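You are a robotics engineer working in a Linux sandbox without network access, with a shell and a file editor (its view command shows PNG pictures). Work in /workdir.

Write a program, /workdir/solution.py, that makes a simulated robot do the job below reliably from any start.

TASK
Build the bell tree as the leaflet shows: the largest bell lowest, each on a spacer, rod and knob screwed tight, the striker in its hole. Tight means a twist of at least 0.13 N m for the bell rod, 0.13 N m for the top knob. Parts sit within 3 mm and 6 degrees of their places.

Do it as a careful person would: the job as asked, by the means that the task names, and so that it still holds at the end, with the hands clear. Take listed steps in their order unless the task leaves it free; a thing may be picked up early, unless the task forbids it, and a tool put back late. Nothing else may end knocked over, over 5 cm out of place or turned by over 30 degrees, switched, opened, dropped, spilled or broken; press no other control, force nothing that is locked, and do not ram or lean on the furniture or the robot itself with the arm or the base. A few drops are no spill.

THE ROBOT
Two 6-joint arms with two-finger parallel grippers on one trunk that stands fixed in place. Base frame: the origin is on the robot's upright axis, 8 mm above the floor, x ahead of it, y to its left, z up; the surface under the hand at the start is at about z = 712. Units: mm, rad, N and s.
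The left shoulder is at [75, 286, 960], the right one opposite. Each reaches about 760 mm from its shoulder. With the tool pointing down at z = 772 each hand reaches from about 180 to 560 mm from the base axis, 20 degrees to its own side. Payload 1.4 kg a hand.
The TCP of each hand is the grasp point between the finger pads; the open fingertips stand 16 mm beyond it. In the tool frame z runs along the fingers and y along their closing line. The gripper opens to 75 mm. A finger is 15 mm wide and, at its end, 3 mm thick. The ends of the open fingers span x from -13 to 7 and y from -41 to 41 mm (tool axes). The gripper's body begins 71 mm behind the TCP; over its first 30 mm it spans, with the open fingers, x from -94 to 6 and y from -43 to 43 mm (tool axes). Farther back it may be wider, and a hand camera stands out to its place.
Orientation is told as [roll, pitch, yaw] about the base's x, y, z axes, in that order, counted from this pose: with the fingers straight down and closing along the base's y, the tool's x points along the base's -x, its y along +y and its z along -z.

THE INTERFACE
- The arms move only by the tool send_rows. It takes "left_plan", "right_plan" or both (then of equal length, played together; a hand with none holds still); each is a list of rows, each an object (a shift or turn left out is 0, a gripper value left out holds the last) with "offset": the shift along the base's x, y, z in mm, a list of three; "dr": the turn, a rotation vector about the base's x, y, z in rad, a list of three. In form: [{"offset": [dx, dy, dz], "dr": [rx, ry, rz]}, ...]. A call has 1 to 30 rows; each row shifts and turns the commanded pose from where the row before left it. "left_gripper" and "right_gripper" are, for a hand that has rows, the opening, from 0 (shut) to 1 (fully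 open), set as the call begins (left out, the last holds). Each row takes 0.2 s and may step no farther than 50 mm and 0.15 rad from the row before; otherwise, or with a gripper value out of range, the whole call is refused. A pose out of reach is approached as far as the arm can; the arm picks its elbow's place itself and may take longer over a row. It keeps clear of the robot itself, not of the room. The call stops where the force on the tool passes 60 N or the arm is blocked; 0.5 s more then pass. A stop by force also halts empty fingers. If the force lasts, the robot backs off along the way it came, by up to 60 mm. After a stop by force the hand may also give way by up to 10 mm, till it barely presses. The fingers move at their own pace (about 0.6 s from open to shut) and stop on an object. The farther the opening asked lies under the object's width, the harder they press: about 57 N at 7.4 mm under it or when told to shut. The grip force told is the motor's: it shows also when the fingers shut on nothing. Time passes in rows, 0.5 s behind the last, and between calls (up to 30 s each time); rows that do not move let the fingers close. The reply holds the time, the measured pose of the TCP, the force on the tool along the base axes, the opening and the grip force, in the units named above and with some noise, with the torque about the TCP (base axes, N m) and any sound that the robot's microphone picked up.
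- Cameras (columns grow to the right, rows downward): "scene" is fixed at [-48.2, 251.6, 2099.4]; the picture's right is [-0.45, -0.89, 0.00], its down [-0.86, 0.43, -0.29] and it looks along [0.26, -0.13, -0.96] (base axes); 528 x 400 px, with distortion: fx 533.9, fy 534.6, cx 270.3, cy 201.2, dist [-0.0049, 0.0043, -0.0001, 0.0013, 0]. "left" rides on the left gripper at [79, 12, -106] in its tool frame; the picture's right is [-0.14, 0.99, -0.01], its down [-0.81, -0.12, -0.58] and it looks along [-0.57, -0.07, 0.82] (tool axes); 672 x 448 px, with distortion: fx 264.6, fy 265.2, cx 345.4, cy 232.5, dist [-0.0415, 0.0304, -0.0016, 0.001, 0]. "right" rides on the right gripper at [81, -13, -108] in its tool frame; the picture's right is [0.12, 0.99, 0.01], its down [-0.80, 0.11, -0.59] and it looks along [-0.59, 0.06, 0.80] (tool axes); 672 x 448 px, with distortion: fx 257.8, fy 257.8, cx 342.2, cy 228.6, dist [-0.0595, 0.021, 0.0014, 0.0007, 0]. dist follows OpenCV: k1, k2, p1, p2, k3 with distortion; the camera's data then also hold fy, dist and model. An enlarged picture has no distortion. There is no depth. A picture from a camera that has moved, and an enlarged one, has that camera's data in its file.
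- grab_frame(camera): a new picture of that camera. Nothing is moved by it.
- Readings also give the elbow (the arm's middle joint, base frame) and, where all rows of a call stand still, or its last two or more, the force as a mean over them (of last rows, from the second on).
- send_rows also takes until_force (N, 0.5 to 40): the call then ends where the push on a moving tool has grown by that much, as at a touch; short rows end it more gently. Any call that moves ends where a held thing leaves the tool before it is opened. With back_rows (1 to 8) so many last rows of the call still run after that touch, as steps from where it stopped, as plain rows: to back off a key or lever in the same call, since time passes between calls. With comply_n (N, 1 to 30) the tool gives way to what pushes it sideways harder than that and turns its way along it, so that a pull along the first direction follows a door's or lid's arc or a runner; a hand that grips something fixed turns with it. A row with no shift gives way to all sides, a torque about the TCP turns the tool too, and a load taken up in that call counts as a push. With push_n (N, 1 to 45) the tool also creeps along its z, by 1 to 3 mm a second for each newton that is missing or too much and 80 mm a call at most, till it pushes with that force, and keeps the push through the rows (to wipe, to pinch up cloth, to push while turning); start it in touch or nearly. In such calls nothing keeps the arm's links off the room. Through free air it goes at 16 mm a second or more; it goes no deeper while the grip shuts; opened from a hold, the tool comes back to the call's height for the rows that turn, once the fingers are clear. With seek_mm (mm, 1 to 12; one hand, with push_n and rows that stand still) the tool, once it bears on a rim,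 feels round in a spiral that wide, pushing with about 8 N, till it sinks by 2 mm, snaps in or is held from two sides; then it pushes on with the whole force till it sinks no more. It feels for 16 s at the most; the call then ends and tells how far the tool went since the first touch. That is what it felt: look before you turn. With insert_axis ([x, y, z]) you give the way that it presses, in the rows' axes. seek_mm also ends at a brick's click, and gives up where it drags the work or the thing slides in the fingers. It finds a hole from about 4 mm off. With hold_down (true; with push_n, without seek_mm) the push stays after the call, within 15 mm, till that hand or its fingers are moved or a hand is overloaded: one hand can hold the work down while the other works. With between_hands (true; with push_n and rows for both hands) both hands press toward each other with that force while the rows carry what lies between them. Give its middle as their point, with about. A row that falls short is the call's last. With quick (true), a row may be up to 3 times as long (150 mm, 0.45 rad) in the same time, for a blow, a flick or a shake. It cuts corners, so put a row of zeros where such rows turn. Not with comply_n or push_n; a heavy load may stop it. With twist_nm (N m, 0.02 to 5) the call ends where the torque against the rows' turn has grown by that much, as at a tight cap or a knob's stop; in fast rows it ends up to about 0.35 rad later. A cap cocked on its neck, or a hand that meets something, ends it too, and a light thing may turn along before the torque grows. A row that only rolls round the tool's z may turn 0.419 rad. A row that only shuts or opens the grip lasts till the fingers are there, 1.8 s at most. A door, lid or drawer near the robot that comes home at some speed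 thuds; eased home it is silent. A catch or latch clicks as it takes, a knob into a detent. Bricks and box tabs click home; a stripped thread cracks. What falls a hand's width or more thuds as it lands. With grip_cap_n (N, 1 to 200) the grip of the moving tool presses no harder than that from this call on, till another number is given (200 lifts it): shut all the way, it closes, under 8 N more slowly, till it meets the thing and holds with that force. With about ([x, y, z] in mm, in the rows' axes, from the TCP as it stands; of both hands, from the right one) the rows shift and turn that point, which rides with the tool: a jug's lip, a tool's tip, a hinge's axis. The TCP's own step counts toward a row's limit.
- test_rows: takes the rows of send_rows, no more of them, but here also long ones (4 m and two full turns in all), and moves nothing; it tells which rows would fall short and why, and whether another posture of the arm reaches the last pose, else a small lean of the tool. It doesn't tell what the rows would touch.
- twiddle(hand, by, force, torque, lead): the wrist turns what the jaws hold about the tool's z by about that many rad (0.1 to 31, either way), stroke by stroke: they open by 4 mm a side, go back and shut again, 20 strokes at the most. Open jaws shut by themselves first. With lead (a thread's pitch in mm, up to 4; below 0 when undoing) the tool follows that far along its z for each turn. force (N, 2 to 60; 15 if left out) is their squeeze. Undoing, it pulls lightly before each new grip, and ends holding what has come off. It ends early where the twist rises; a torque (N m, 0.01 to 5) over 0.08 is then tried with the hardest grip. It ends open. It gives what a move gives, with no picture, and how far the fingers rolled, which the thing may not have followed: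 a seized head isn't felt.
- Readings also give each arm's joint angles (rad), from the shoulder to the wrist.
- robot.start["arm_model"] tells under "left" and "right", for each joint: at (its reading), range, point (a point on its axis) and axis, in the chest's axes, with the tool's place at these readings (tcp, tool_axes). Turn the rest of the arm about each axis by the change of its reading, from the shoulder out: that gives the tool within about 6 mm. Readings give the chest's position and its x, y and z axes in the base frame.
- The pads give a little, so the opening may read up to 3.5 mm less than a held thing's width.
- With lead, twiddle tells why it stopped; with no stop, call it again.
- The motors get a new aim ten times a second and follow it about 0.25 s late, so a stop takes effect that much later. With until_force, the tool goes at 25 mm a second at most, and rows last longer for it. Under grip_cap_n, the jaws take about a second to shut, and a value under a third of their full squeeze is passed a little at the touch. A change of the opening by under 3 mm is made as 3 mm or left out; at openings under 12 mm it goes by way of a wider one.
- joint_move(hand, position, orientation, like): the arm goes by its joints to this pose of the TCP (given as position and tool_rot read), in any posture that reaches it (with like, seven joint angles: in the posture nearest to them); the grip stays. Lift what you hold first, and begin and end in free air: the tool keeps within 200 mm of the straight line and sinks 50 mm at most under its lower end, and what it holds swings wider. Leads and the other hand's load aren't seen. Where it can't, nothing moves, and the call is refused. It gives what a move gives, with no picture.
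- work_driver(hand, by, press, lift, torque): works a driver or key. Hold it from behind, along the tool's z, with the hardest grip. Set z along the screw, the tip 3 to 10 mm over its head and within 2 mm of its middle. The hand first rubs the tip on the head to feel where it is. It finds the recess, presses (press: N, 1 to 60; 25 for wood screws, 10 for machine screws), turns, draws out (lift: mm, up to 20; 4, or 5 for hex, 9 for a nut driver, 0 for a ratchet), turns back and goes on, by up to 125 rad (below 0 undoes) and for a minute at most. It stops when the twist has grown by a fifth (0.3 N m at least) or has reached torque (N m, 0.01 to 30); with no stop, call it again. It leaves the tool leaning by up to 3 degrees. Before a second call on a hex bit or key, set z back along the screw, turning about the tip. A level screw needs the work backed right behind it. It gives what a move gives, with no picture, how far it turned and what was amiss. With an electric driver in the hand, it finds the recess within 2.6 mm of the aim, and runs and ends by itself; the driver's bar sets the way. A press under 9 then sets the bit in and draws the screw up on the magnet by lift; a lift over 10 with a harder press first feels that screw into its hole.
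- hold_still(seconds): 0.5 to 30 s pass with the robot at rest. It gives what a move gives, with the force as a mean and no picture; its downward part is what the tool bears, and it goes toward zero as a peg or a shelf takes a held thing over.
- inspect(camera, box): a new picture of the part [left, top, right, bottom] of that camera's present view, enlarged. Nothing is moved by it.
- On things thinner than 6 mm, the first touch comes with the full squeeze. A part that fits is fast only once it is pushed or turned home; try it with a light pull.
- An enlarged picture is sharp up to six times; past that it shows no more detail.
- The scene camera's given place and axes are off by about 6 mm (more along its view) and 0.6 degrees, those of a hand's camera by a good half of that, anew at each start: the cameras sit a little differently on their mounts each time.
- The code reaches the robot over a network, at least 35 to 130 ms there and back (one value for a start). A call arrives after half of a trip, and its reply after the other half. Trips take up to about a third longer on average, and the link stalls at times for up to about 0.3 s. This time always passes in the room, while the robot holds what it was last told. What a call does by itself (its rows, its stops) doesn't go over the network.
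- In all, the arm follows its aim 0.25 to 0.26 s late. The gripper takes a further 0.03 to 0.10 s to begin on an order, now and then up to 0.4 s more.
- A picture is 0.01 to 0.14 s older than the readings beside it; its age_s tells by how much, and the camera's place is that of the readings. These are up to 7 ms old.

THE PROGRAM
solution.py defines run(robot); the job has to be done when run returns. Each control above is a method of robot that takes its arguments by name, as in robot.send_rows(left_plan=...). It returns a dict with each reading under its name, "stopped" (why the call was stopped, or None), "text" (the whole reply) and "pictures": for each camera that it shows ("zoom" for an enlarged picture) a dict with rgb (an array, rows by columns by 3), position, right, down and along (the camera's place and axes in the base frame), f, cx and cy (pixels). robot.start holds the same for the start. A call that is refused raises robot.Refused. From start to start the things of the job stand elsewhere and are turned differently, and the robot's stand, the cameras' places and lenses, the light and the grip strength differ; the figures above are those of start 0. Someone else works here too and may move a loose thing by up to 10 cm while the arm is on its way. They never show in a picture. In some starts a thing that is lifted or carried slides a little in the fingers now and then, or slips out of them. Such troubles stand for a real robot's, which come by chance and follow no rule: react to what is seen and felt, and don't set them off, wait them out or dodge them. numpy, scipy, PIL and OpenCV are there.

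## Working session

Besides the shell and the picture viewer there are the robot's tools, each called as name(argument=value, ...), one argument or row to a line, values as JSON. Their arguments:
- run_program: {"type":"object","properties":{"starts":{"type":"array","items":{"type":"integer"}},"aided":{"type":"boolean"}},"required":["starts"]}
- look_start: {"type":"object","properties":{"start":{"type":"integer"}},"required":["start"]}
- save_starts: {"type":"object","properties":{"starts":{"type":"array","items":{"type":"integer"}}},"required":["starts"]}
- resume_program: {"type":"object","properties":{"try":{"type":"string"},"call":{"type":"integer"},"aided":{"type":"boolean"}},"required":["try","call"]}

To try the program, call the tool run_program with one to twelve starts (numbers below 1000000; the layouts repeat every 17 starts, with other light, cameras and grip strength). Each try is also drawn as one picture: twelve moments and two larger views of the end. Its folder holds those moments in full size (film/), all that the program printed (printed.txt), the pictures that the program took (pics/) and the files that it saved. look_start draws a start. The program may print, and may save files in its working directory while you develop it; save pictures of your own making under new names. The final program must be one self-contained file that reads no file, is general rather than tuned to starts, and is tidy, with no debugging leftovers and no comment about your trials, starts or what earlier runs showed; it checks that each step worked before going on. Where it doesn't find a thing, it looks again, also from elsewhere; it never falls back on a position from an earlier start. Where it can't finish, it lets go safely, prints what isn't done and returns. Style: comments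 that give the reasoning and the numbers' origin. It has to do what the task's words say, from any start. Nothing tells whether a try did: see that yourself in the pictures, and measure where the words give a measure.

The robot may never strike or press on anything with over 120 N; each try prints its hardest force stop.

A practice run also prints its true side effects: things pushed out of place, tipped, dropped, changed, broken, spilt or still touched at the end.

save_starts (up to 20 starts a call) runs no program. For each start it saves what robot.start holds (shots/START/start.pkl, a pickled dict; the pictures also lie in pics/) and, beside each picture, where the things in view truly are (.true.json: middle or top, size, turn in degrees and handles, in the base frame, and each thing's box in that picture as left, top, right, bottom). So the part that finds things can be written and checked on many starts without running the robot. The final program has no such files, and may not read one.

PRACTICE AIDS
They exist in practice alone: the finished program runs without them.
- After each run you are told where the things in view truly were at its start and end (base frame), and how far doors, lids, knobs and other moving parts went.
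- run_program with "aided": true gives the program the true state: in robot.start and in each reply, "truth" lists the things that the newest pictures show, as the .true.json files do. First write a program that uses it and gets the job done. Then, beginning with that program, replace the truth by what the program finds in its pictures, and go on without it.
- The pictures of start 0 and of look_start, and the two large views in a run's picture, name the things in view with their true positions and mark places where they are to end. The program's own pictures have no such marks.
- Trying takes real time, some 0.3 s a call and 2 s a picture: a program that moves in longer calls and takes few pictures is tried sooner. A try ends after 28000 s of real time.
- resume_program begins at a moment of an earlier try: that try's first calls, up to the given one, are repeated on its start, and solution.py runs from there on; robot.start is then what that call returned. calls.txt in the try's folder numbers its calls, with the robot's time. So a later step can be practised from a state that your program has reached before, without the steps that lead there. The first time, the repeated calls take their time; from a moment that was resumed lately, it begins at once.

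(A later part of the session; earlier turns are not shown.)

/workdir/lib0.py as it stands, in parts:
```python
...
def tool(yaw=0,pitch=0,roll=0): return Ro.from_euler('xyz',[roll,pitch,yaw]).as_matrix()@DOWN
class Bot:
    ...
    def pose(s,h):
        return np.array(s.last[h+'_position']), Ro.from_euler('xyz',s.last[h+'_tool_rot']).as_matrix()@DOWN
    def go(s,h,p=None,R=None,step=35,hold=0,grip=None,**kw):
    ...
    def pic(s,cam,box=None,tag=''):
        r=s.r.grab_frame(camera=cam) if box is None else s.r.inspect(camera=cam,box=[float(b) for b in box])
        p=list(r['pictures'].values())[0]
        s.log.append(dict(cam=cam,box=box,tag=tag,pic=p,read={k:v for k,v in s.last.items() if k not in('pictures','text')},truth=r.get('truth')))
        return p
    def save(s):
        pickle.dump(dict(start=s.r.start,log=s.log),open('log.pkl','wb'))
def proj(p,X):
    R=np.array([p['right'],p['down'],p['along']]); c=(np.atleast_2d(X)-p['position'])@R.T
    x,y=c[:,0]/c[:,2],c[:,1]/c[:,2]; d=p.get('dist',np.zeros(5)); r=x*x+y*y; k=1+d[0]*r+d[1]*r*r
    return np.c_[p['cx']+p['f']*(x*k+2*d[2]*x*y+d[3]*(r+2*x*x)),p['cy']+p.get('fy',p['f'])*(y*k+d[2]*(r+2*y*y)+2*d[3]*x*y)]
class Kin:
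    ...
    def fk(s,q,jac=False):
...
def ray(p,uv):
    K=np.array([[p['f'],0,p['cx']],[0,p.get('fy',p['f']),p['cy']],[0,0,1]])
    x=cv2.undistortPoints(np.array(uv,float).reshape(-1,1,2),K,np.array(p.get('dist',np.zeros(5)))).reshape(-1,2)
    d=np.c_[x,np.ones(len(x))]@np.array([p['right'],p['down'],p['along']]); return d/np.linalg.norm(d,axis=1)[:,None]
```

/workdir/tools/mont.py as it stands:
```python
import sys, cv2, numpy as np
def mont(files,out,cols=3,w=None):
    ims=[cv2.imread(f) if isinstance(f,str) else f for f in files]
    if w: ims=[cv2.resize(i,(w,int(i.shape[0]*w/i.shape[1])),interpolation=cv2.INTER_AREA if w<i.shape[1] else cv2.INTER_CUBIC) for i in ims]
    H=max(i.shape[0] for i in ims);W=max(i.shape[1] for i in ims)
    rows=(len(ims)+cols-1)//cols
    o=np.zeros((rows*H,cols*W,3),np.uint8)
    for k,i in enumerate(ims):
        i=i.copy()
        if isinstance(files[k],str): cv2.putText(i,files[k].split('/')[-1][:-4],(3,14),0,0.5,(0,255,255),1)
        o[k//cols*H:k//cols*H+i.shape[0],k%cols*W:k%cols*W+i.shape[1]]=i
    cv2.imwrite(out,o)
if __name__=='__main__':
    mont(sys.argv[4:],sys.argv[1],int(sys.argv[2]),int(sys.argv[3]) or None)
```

View /workdir/my/m.png

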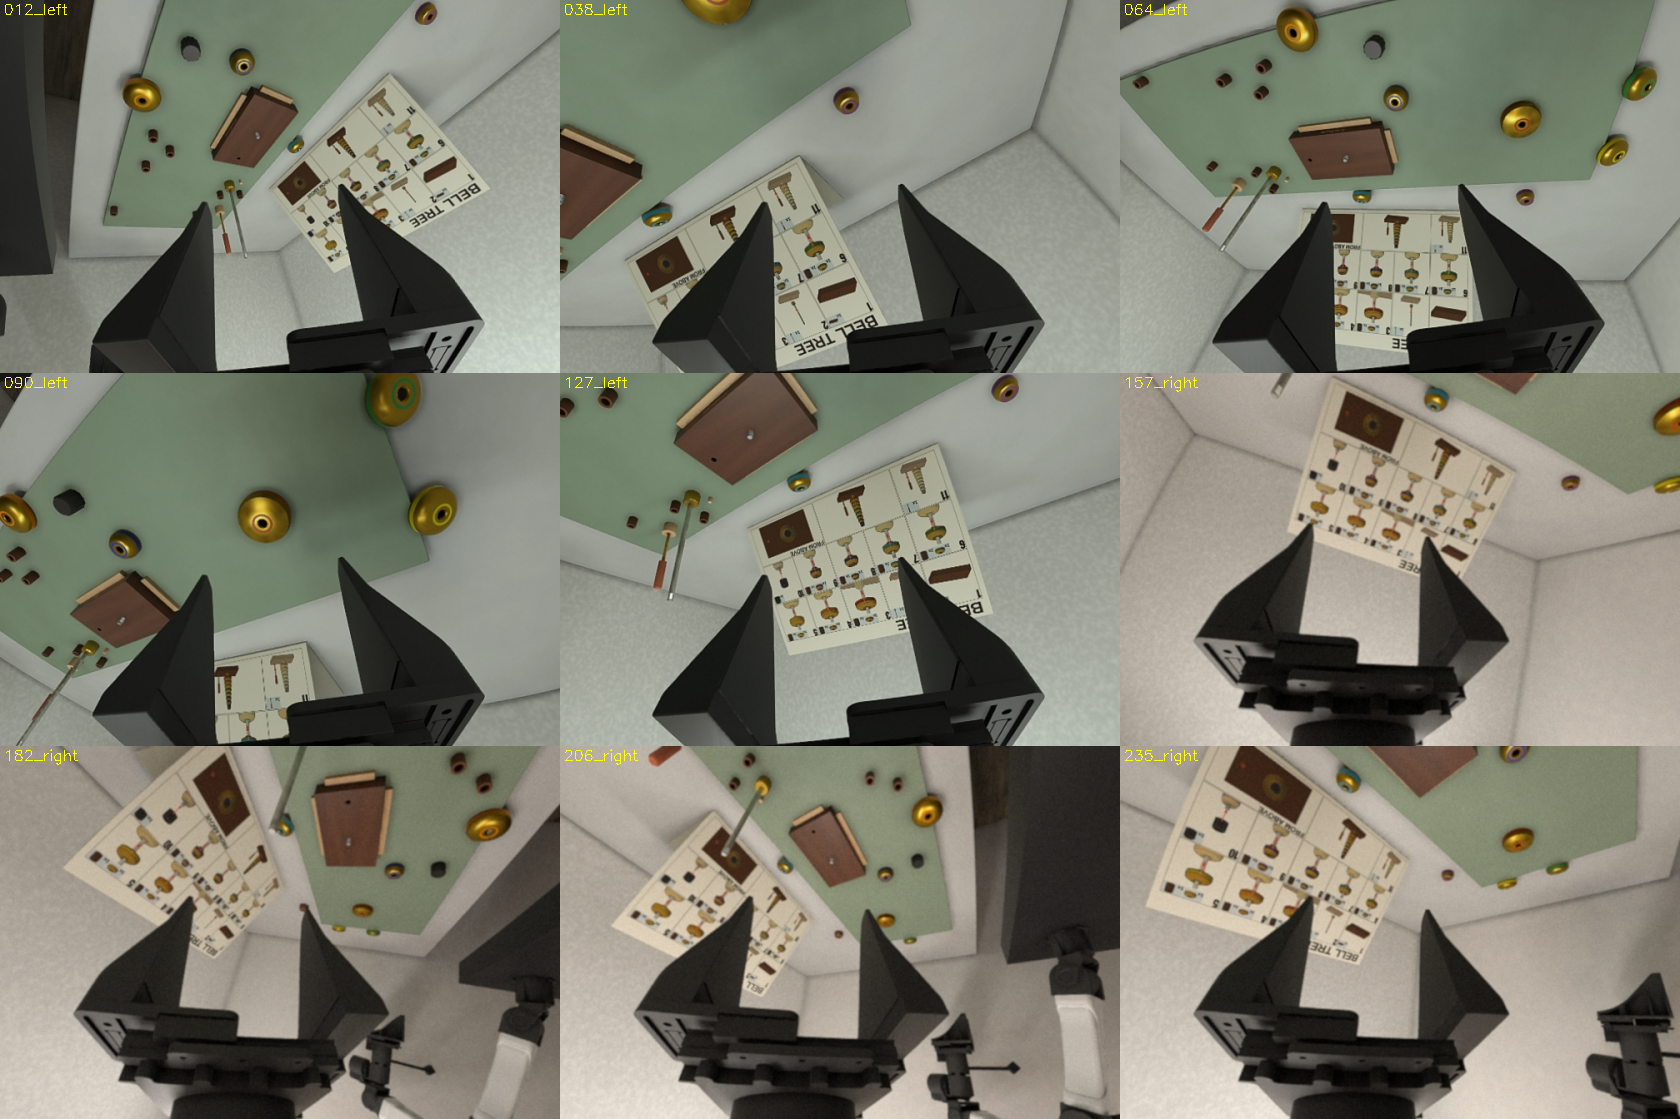

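```bash
cd /workdir; cat > tools/sfm.py <<'E'
import sys; sys.path[:0]=['.','tools']
from lib0 import *
from stats import things
from scipy.optimize import least_squares
from scipy.sparse import lil_matrix, csr_matrix
from scipy.sparse.csgraph import connected_components
run=sys.argv[1]; L=pickle.load(open(f'runs/{run}/log.pkl','rb')); E=[e for e in L['log'] if e['cam']!='scene']
sift=cv2.SIFT_create(700,contrastThreshold=.02,enable_precise_upscale=True)
mask={h:cv2.erode((np.max([e['pic']['rgb'].max(2) for e in E if e['cam']==h],0)>120).astype('u1'),np.ones((15,15))) for h in('left','right')}
def Rc(p): return np.array([p['right'],p['down'],p['along']]).T
F=[]
for e in E:
    k,d=sift.detectAndCompute(cv2.cvtColor(e['pic']['rgb'],cv2.COLOR_RGB2GRAY),mask[e['cam']])
    d=np.sqrt(d/d.sum(1,keepdims=True)); uv=np.array([a.pt for a in k]); r=ray(e['pic'],uv); F.append((r@Rc(e['pic']),d,r))
off=np.cumsum([0]+[len(f[0]) for f in F]); I=[];J=[]
for i in range(len(E)):
    for j in range(i):
        S=F[i][1]@F[j][1].T; a=S.argmax(1); s=np.sort(S,1); ok=(S.argmax(0)[a]==np.arange(len(a)))&((1-s[:,-1])<.5*(1-s[:,-2]))
        u=np.nonzero(ok)[0]; v=a[u]
        if len(u)<20: continue
        x=F[i][0][u]; y=F[j][0][v]
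        M,inl=cv2.findEssentialMat(x[:,:2]/x[:,2:],y[:,:2]/y[:,2:],np.eye(3),cv2.USAC_MAGSAC,.999,1/280)
        if inl is None or inl.sum()<18: continue
        inl=inl.ravel()>0; I+=list(off[i]+u[inl]); J+=list(off[j]+v[inl])
n,lab=connected_components(csr_matrix((np.ones(len(I)),(I,J)),shape=(off[-1],)*2),directed=False)
im=np.repeat(np.arange(len(E)),np.diff(off)); D=np.vstack([f[0] for f in F]); cnt=np.bincount(lab)
keep=cnt[lab]>=5; im,D,lab=im[keep],D[keep],np.unique(lab[keep],return_inverse=True)[1]
R0=np.array([Ro.from_matrix(Rc(e['pic'])).as_matrix() for e in E]); C0=np.array([e['pic']['position'] for e in E])
R,C=R0.copy(),C0.copy(); W=np.einsum('nij,nj->ni',R[im],D); P=np.eye(3)-W[:,:,None]*W[:,None]; NP=lab.max()+1
A=np.zeros((NP,3,3))+1e-2*np.eye(3); bb=np.zeros((NP,3))+1e-2*np.array([700,0,800]); np.add.at(A,lab,P); np.add.at(bb,lab,np.einsum('nij,nj->ni',P,C[im])); X=np.linalg.solve(A,bb[...,None])[...,0]
def skew(v): z=0*v[:,0]; return np.stack([z,-v[:,2],v[:,1],v[:,2],z,-v[:,0],-v[:,1],v[:,0],z],1).reshape(-1,3,3)
from scipy.sparse import coo_matrix, diags
from scipy.sparse.linalg import spsolve
N=len(E)
for it,sc in enumerate([30,30,20,10,10,5,3,2,1,1,.7,.5,.5,.4,.4,.4,.4,.4,.4,.4]):
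    V=X[lab]-C[im]; c=np.einsum('nji,nj->ni',R[im],V); c[:,2]=np.maximum(c[:,2],50); r=280*(c[:,:2]/c[:,2:]-D[:,:2]/D[:,2:])
    Jc=np.zeros((len(c),2,3)); Jc[:,0,0]=Jc[:,1,1]=280/c[:,2]; Jc[:,:,2]=-280*c[:,:2]/c[:,2:]**2; Jx=Jc@R[im].transpose(0,2,1)
    Jall=np.concatenate([-Jx,Jx@skew(V),Jx],2); w=1/np.sqrt(1+(r**2).sum(1)/sc**2)/sc
    col=np.c_[6*im[:,None]+np.arange(6),6*N+3*lab[:,None]+np.arange(3)]
    M=coo_matrix(((Jall*w[:,None,None]).ravel(),(np.repeat(np.arange(2*len(c)),9),np.repeat(col,2,0).ravel()))).tocsr()
    pw=np.r_[np.tile([1/10**2]*3+[1/.06**2]*3,N),np.full(3*NP,1e-4)]; pr=np.r_[np.c_[C-C0,Ro.from_matrix(R@R0.transpose(0,2,1)).as_rotvec()].ravel(),np.zeros(3*NP)]
    H=(M.T@M+diags(pw)).tocsc(); d=-spsolve(H,M.T@(r*w[:,None]).ravel()+pw*pr)
    dc=d[:6*N].reshape(-1,6); C=C+dc[:,:3]; R=Ro.from_rotvec(dc[:,3:]).as_matrix()@R; X=X+d[6*N:].reshape(-1,3)
e=np.linalg.norm(r,axis=1); print(NP,len(e),np.median(e),(e<1).mean())
info=np.array([H[6*i:6*i+6,6*i:6*i+6].toarray() for i in range(N)])
pickle.dump(dict(R=R,C=C,R0=R0,C0=C0,X=X,im=im[e<1],lab=lab[e<1],D=D[e<1],info=info,meta=[(x['cam'],x['tag'],x['read']) for x in E],start={k:v for k,v in L['start'].items()}),open(f'my/sfm_{run}.pkl','wb'))
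for i in range(N):
    if i%3==0 or E[i]['tag']=='rep': print(i,E[i]['cam'],E[i]['tag'],((im==i)&(e<1)).sum(),C[i]-C0[i],np.degrees(Ro.from_matrix(R[i]@R0[i].T).as_rotvec()),np.sqrt(np.diag(np.linalg.inv(info[i])))[:3])
E
time python3 tools/sfm.py 007_start13; python3 tools/sfm.py 007_start2 | head -1
```

```text
1149 38446 1.461211003311268 0.4676429277428081
0 left rand 129 [ 6.96 -0.8   1.63] [0.35 0.86 0.28] [0.36 0.31 0.39]
3 left rand 118 [ 1.77 -1.23 -1.21] [0.07 0.88 0.09] [0.26 0.22 0.41]
6 left rand 192 [ 5.64 -3.64 -3.  ] [0.12 0.89 0.09] [0.46 0.29 0.33]
9 left rand 95 [ 4.84  0.18 -3.72] [0.49 0.72 0.09] [0.34 0.19 0.28]
12 left rand 138 [ 2.32 -3.24  0.9 ] [0.29 0.91 0.26] [0.29 0.32 0.31]
15 left rand 43 [ 2.64 -1.28 -5.31] [0.33 0.83 0.38] [0.27 0.22 0.21]
18 left rand 154 [2.8  0.26 2.54] [0.09 1.17 0.2 ] [0.31 0.31 0.35]
21 left rand 147 [0.6  1.96 2.77] [-0.05  1.06  0.16] [0.2  0.3  0.23]
24 left rand 163 [ 4.65 -1.65  3.23] [0.47 1.11 0.13] [0.22 0.26 0.27]
27 left rand 57 [-0.02  1.67  1.81] [0.45 0.79 0.38] [0.24 0.29 0.2 ]
30 left rand 201 [ 5.49 -2.44  3.34] [0.37 1.25 0.3 ] [0.25 0.32 0.3 ]
33 left rand 87 [0.47 1.54 0.4 ] [-0.34  0.81  0.08] [0.17 0.2  0.32]
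36 left rep 247 [ 3.6  -3.96 -0.94] [0.22 1.23 0.01] [0.19 0.18 0.21]
37 left rep 244 [ 3.74 -3.62 -0.66] [0.21 1.18 0.09] [0.2  0.19 0.23]
38 left rep 238 [ 3.46 -3.55 -0.74] [0.25 1.17 0.27] [0.21 0.2  0.22]
39 left rep 234 [ 4.32 -2.99 -0.2 ] [0.24 1.22 0.29] [0.17 0.17 0.21]
40 left rep 238 [ 4.06 -2.8  -0.5 ] [0.19 1.19 0.32] [0.16 0.17 0.18]
41 left rep 234 [ 3.45 -3.56 -0.83] [0.14 1.21 0.03] [0.18 0.17 0.18]
42 left rep 249 [ 3.59 -3.83 -0.56] [0.21 1.19 0.07] [0.18 0.16 0.19]
43 left rep 248 [ 3.46 -4.   -0.85] [0.22 1.19 0.07] [0.18 0.18 0.19]
44 left rep 233 [ 3.53 -3.52 -0.85] [0.19 1.16 0.06] [0.2  0.19 0.22]
45 left rep 244 [ 3.5  -4.03 -0.34] [0.26 1.2  0.14] [0.17 0.15 0.18]
46 left rep 262 [ 3.92 -3.22 -0.61] [0.21 1.13 0.17] [0.14 0.14 0.15]
47 left rep 244 [ 3.95 -3.26 -0.55] [0.23 1.21 0.2 ] [0.15 0.15 0.17]
48 left rep 256 [ 3.84 -2.87 -0.61] [0.2  1.16 0.15] [0.18 0.17 0.21]
49 left rep 241 [ 4.29 -3.6   0.24] [0.27 1.3  0.2 ] [0.09 0.08 0.09]
51 right rand 155 [-4.62  3.2   2.43] [ 0.31 -0.51  3.58] [0.23 0.27 0.34]
54 right rand 204 [-3.15 -3.44 -3.01] [-0.61 -3.71  2.89] [0.12 0.11 0.12]
57 right rand 162 [-4.24  2.05 -0.68] [-0.41  0.16  2.84] [0.45 0.34 0.59]
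60 right rand 220 [-3.74  3.3   0.58] [-0.19 -0.72  3.05] [0.18 0.17 0.21]
63 right rand 171 [-4.53  0.93  3.76] [-0.64 -2.78  2.92] [0.35 0.29 0.48]
66 right rand 215 [-4.46  4.75  1.99] [-0.57 -1.03  2.72] [0.19 0.25 0.22]
69 right rand 114 [-5.38  2.91  3.87] [-0.59 -0.12  2.91] [0.31 0.35 0.4 ]
72 right rand 203 [-3.88  1.05  1.05] [-0.88 -0.31  2.82] [0.49 0.66 0.62]
75 right rand 188 [-4.11 -1.5   0.73] [-1.24 -1.91  2.93] [0.34 0.16 0.29]
78 right rand 186 [-1.92 -3.13 -0.56] [-0.52 -4.18  2.6 ] [0.33 0.22 0.34]
81 right rand 144 [-4.78  0.93  3.14] [-1.21 -1.28  3.12] [0.39 0.31 0.47]
84 right rand 127 [-5.1  -0.98 -2.87] [ 0.12 -0.45  3.15] [0.31 0.31 0.35]
86 right rep 289 [-3.29  1.02 -1.41] [-0.17 -1.7   3.11] [0.15 0.11 0.15]
87 right rep 277 [-3.33  1.63 -1.86] [-0.11 -1.75  3.32] [0.15 0.11 0.16]
88 right rep 257 [-3.14  0.52 -1.54] [-0.13 -1.73  3.02] [0.15 0.12 0.16]
89 right rep 269 [-3.64  1.84 -1.69] [-0.16 -1.77  3.29] [0.13 0.11 0.14]
90 right rep 276 [-3.68  1.8  -1.44] [-0.15 -1.76  3.31] [0.15 0.12 0.16]
91 right rep 307 [-3.08  0.72 -1.58] [-0.14 -1.71  3.11] [0.14 0.11 0.15]
92 right rep 291 [-3.3   1.34 -1.79] [-0.12 -1.73  3.27] [0.14 0.11 0.15]
93 right rep 277 [-3.56  1.96 -1.87] [-0.13 -1.67  3.33] [0.11 0.09 0.12]
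94 right rep 266 [-3.55  1.9  -1.91] [-0.13 -1.68  3.33] [0.12 0.1  0.13]
95 right rep 291 [-3.55  2.01 -2.03] [-0.12 -1.69  3.32] [0.11 0.09 0.12]
96 right rep 303 [-3.49  1.99 -1.78] [-0.15 -1.71  3.31] [0.12 0.1  0.13]
97 right rep 284 [-3.37  1.72 -1.68] [-0.13 -1.64  3.34] [0.14 0.11 0.15]
98 right rep 295 [-3.29  1.7  -1.51] [-0.15 -1.63  3.33] [0.13 0.1  0.14]
99 right rep 276 [-3.16  0.92 -2.05] [-0.13 -1.72  3.09] [0.14 0.11 0.15]
1049 40112 2.441239824224447 0.4424112485041883
real	0m55.805s
user	1m22.018s
sys	0m0.910s
```

```bash
cd /workdir; python3 - <<'E'
s=open('tools/sfm.py').read()
s=s.replace("""n,lab=connected_components(csr_matrix((np.ones(len(I)),(I,J)),shape=(off[-1],)*2),directed=False)
""","""im=np.repeat(np.arange(len(E)),np.diff(off)); DD=np.vstack([f[1] for f in F]); I=np.array(I);J=np.array(J)
par=list(range(off[-1])); mem=[1<<int(i) for i in im]
def find(a):
    while par[a]!=a: par[a]=par[par[a]]; a=par[a]
    return a
for k in np.argsort(-np.einsum('ij,ij->i',DD[I],DD[J])):
    a,b=find(I[k]),find(J[k])
    if a!=b and not mem[a]&mem[b]: par[a]=b; mem[b]|=mem[a]
lab=np.array([find(a) for a in range(off[-1])])
""")
open('tools/sfm.py','w').write(s)
E
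(python3 tools/sfm.py 007_start13 | head -1)& python3 tools/sfm.py 007_start2 | head -1; wait
cat > tools/fit.py <<'E'
import sys; sys.path[:0]=['.','tools']
from lib0 import *
from scipy.optimize import least_squares
S=pickle.load(open(f'my/sfm_{sys.argv[1]}.pkl','rb')); N=len(S['R'])
K={h:Kin(S['start'],h) for h in('left','right')}
def sk(v): return np.array([[0,-v[2],v[1]],[v[2],0,-v[0]],[-v[1],v[0],0]])
def build(terms):
    A=[];b=[];Wt=[];JJ=[];Q=[]
    for i,(h,tag,rd) in enumerate(S['meta']):
        q=np.delete(rd[h+'_joint angles'],2); p,R,J=K[h].fk(q,True); c=S['C0'][i]
        g=(J[:3]-sk(R@[-44,0,-120])@J[3:])[2]/300
        J=J.copy(); J[:3]+=-sk(c-p)@J[3:]
        cols={'off':J*.01745,'mount':np.block([[R,0*R],[0*R,R*.01745]]),'gain':J*.01745*(q-[0,.7,1.3,1,1.57,0]),'sag':J*.01745*g,'sin':np.hstack([J*.01745*np.sin(q),J*.01745*np.cos(q)]),
           'base':np.block([[np.eye(3),-sk(c-K[h].pt[0])*.01745],[0*R,np.eye(3)*.01745]])}
        M=np.hstack([cols[t] for t in terms]); G=np.block([[np.eye(3),-sk(c-[450,0,900])*.01745,(c-[450,0,900])[:,None]*.01],[0*R,np.eye(3)*.01745,np.zeros((3,1))]])
        A.append(np.hstack([M*(h=='left'),M*(h=='right'),G])); b.append(np.r_[S['C'][i]-c,Ro.from_matrix(S['R'][i]@S['R0'][i].T).as_rotvec()]); JJ.append(J); Q.append(q)
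        Wt.append(np.linalg.cholesky(np.linalg.inv(2*np.linalg.inv(S['info'][i])+np.diag([.1]*3+[.001**2]*3))).T)
    A,b,Wt=map(np.array,(A,b,Wt)); AW=(Wt@A).reshape(-1,A.shape[2]); bw=(Wt@b[...,None]).ravel()
    x=np.linalg.solve(AW.T@AW+.2*np.eye(A.shape[2]),AW.T@bw); r=b-A@x
    print(terms,'chi',np.sqrt(np.mean((AW@x-bw)**2)).round(2),'rms',np.r_[r[:,:3].std(0),np.degrees(r[:,3:].std(0))])
    return x,r,np.array(JJ),np.array(Q)
for t in (['off'],['off','mount'],['off','mount','sag'],['off','mount','gain'],['off','mount','base'],['off','mount','gain','sag'],['off','mount','sin','sag','base']):
    x,r,J,Q=build(t)
    if len(t)==3 and t[2]!='base' or t[2:]==['gain','sag']: print(x[:-7].reshape(-1,6),x[-7:])
x,r,J,Q=build(['off','mount','sag'])
dq=np.degrees(np.linalg.solve(J,r[...,None])[...,0]); print(dq[:36].std(0),dq[36:50].std(0),dq[50:86].std(0),dq[86:].std(0))
E
python3 tools/fit.py 007_start13;python3 tools/fit.py 007_start2
```

```text
1954 37517 0.2942761629553057 0.7935069435189381
1833 39358 0.2768559252490901 0.8065704558158443
['off'] chi 3.04 rms [1.5  1.12 1.23 0.21 0.27 0.14]
['off', 'mount'] chi 1.92 rms [0.67 0.87 0.96 0.14 0.13 0.13]
['off', 'mount', 'sag'] chi 1.68 rms [0.7  0.74 0.89 0.11 0.09 0.13]
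[[-1.01  0.79  1.03 -1.6  -0.31  1.12]
 [ 0.34  0.45  0.45 -0.42  0.2   0.05]
 [ 0.   -0.3   1.13 -2.91 -2.28 -0.07]
 [ 0.65  0.09  0.27 -3.62 -0.65 -1.97]
 [-0.07  0.74 -1.63  0.1   0.36 -2.75]
 [ 0.   -0.43 -0.12 -1.2  -3.93 -0.02]] [-9.54 -5.88  3.96  0.4   0.81 -1.82  0.24]
['off', 'mount', 'gain'] chi 1.72 rms [0.7  0.73 0.99 0.11 0.1  0.13]
[[-0.84  1.23  0.07 -1.25 -0.4   1.3 ]
 [-0.94  0.35 -0.62 -0.5   0.21  0.14]
 [-0.24 -0.11 -0.32 -0.33 -0.36  0.08]
 [ 0.92  0.69  0.21 -3.2  -0.68 -1.85]
 [-0.79  0.84 -1.56  0.1   0.34 -2.8 ]
 [-0.47 -0.23 -0.58 -0.67 -0.73 -0.12]] [-8.86 -5.78  2.6   0.4   0.68 -1.83  0.9 ]
['off', 'mount', 'base'] chi 1.87 rms [0.65 0.77 0.93 0.14 0.13 0.13]
['off', 'mount', 'gain', 'sag'] chi 1.58 rms [0.69 0.68 0.8  0.1  0.08 0.13]
[[-1.15  1.3   0.74 -1.84 -0.34  1.17]
 [ 0.63  0.46  0.7  -0.41  0.11  0.1 ]
 [-0.07  0.33  0.26  0.51 -0.69  0.12]
 [ 0.   -0.1   0.75 -3.66  1.7  -0.09]
 [ 0.89  2.96 -2.77 -3.59 -0.63 -2.03]
 [-0.11  0.58 -1.3   0.05  0.38 -2.73]
 [-0.33  1.15 -0.24  0.2  -0.58 -0.1 ]
 [ 0.    1.26 -3.07 -0.11 -0.63 -0.01]] [-10.19  -6.81   5.49   0.43   0.76  -1.96   0.26]
['off', 'mount', 'sin', 'sag', 'base'] chi 1.52 rms [0.67 0.66 0.75 0.1  0.08 0.12]
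['off', 'mount', 'sag'] chi 1.68 rms [0.7  0.74 0.89 0.11 0.09 0.13]
[0.15 0.22 0.31 0.25 0.15 0.26] [0.06 0.17 0.32 0.23 0.1  0.09] [0.14 0.24 0.44 0.28 0.11 0.11] [0.1  0.06 0.09 0.07 0.03 0.03]
['off'] chi 1.93 rms [1.16 0.66 0.78 0.11 0.14 0.11]
['off', 'mount'] chi 1.46 rms [0.7  0.58 0.69 0.1  0.13 0.11]
['off', 'mount', 'sag'] chi 1.2 rms [0.6  0.5  0.68 0.07 0.09 0.1 ]
[[-2.28  0.21  0.59 -0.25 -1.11 -3.61]
 [ 0.16  2.01 -1.57 -0.03 -0.2  -0.52]
 [ 0.   -0.39  0.13 -1.84 -4.42  0.01]
 [ 1.3   0.04 -0.11 -4.38 -1.57  1.06]
 [-2.09  0.98 -0.18  0.06  0.08 -0.56]
 [ 0.   -0.47  0.08 -0.63 -1.77  0.03]] [-11.03 -20.54   3.91  -0.7    0.51  -0.55  -0.52]
['off', 'mount', 'gain'] chi 1.22 rms [0.61 0.52 0.69 0.06 0.1  0.1 ]
[[-2.09  0.65  0.65 -0.06 -1.17 -3.45]
 [-0.82  1.9  -2.43 -0.09 -0.15 -0.46]
 [-0.27 -0.18 -0.49 -0.52 -0.65 -0.06]
 [ 1.54  0.73 -0.48 -3.94 -1.61  1.22]
 [-2.67  1.07  0.46  0.08  0.04 -0.65]
 [-0.36 -0.04 -0.44 -0.55 -0.44 -0.07]] [-10.25 -20.64   2.61  -0.7    0.41  -0.58   0.09]
['off', 'mount', 'base'] chi 1.41 rms [0.65 0.55 0.68 0.1  0.13 0.1 ]
['off', 'mount', 'gain', 'sag'] chi 1.11 rms [0.52 0.48 0.63 0.06 0.09 0.1 ]
[[-2.26  0.23  0.59 -0.35 -1.14 -3.52]
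 [-0.29  1.93 -1.84 -0.02 -0.19 -0.47]
 [-0.19 -0.1  -0.02  0.1  -0.71 -0.05]
 [ 0.   -0.43  0.08 -1.85  0.19  0.02]
 [ 1.48  3.46 -3.3  -3.61 -1.58  1.02]
 [-2.11  0.97  1.09  0.06  0.05 -0.52]
 [-0.28  1.35 -0.37 -0.48 -0.23 -0.04]
 [ 0.    1.61 -2.59  1.57 -1.42  0.02]] [-11.33 -20.9    3.89  -0.67   0.44  -0.63  -0.25]
['off', 'mount', 'sin', 'sag', 'base'] chi 1.08 rms [0.5  0.47 0.59 0.06 0.08 0.1 ]
['off', 'mount', 'sag'] chi 1.2 rms [0.6  0.5  0.68 0.07 0.09 0.1 ]
[0.11 0.14 0.28 0.21 0.1  0.07] [0.07 0.08 0.16 0.12 0.08 0.07] [0.13 0.27 0.42 0.24 0.1  0.07] [0.08 0.06 0.11 0.07 0.04 0.02]
```

```bash
cd /workdir
cat lib0.py > solution.py; cat >> solution.py <<'E'
def run(robot):
    b=Bot(robot)
    b.go('left',[330,130,1000]); b.go('right',[330,-250,1060])
    b.go('right',[350,-200,1130],tool(1.45,-.9))
    def shot():
        b.go('left',hold=4); f=b.pic('right'); p,R=b.pose('left'); u=proj(f,p+R@[-10,0,-90])[0]; w=130
        b.pic('right',[u[0]-w,u[1]-w*2/3,u[0]+w,u[1]+w*2/3])
    shot()
    b.go('left',R=tool(-1.57)); shot()
    b.go('left',grip=.2,hold=4); shot()
    b.go('left',[300,200,1000],R=tool(1.5)); shot()
    b.go('left',grip=1,hold=4); shot()
    b.go('left',[330,130,1060],R=tool(-1.5,0));b.go('left',[330,50,1060],R=tool(-1.5,-1.5)); shot()
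    b.go('left',[330,130,1060],R=tool(-1.5,0));b.go('left',[300,400,1000],R=tool())
    b.go('right',[300,-150,980],tool(2.2,-.3)); b.pic('right')
    b.go('right',[290,-50,850],tool(2.2,-.5)); b.pic('right')
    b.go('right',[300,0,830],tool(2.7,-.4)); b.pic('right')
    r=robot.test_rows(right_plan=[{'offset':[-50,0,0]}]*4); print(r['text'],list(r))
    b.save()
E
```

```text
(no output)
```

run_program(
  starts=[13],
)

```text
start 13: the program ran to its end; ended at 47 s after 36 calls; force stops 0; side effects: none; picture: runs/008_start13/film.png
truly, at the start (base frame, mm): red banded bell middle [448.0, 248.0, 747.0], turned -92.0 degrees; wooden spacer middle [266.0, -353.0, 748.0], turned -98.0 degrees; orange banded bell middle [271.0, -32.0, 747.0], turned 124.0 degrees; wooden spacer middle [304.0, -185.0, 748.0], turned -86.0 degrees; yellow banded bell middle [528.0, 398.0, 741.0], turned -16.0 degrees; wooden spacer middle [336.0, -134.0, 748.0], turned 132.0 degrees; green banded bell middle [414.0, 400.0, 742.0], turned -154.0 degrees; wooden spacer middle [301.0, -104.0, 748.0], turned -93.0 degrees; teal banded bell middle [593.0, -56.0, 740.0], turned -161.0 degrees; wooden spacer middle [539.0, -247.0, 748.0], turned -145.0 degrees; blue banded bell middle [386.0, 73.0, 747.0], turned -127.0 degrees; wooden spacer middle [488.0, -257.0, 748.0], turned 67.0 degrees; purple banded bell middle [631.0, 275.0, 734.0], turned -132.0 degrees; bell striker middle [517.0, -329.0, 806.0], turned -92.0 degrees; bell rod middle [496.0, -217.0, 836.0], turned 78.0 degrees; top knob middle [312.0, 64.0, 749.0], turned 105.0 degrees
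truly, at the end (base frame, mm): wooden spacer middle [458.0, -358.0, 748.0], turned -11.0 degrees; red banded bell middle [448.0, 248.0, 747.0], turned -92.0 degrees; orange banded bell middle [271.0, -32.0, 747.0], turned 124.0 degrees; wooden spacer middle [304.0, -185.0, 748.0], turned -86.0 degrees; yellow banded bell middle [528.0, 398.0, 741.0], turned -16.0 degrees; wooden spacer middle [336.0, -134.0, 748.0], turned 132.0 degrees; green banded bell middle [414.0, 400.0, 742.0], turned -154.0 degrees; wooden spacer middle [301.0, -104.0, 748.0], turned -93.0 degrees; teal banded bell middle [593.0, -56.0, 740.0], turned -161.0 degrees; wooden spacer middle [539.0, -247.0, 748.0], turned -145.0 degrees; blue banded bell middle [386.0, 73.0, 747.0], turned -127.0 degrees; wooden spacer middle [488.0, -257.0, 748.0], turned 67.0 degrees; purple banded bell middle [631.0, 275.0, 734.0], turned -132.0 degrees; bell striker middle [517.0, -329.0, 806.0], turned -92.0 degrees; bell rod middle [496.0, -217.0, 836.0], turned 78.0 degrees; top knob middle [312.0, 64.0, 749.0], turned 105.0 degrees
right hand would fall short: row 2, 3, 4 (row 2: the arm would meet the robot's body; short by 42.0 mm and 0.0 rad; no clear posture reaches the last pose from here) ['stopped', 'text', 'right hand would fall short', 'pictures']
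```

```bash
cd /workdir; d=$(ls -d runs/*start13 | tail -1); python3 - <<E
import sys; sys.path[:0]=['.','tools']
from lib0 import *
from mont import mont
L=pickle.load(open('$d/log.pkl','rb'))['log']; ims=[]
for e in L:
    if e['box'] is not None: ims.append(e['pic']['rgb'][::-1,::-1,::-1].copy())
for e in L[-3:]: ims.append(e['pic']['rgb'][::-1,::-1,::-1].copy())
mont(ims,'my/m.png',3,600)
E
```

```text
(no output)
```

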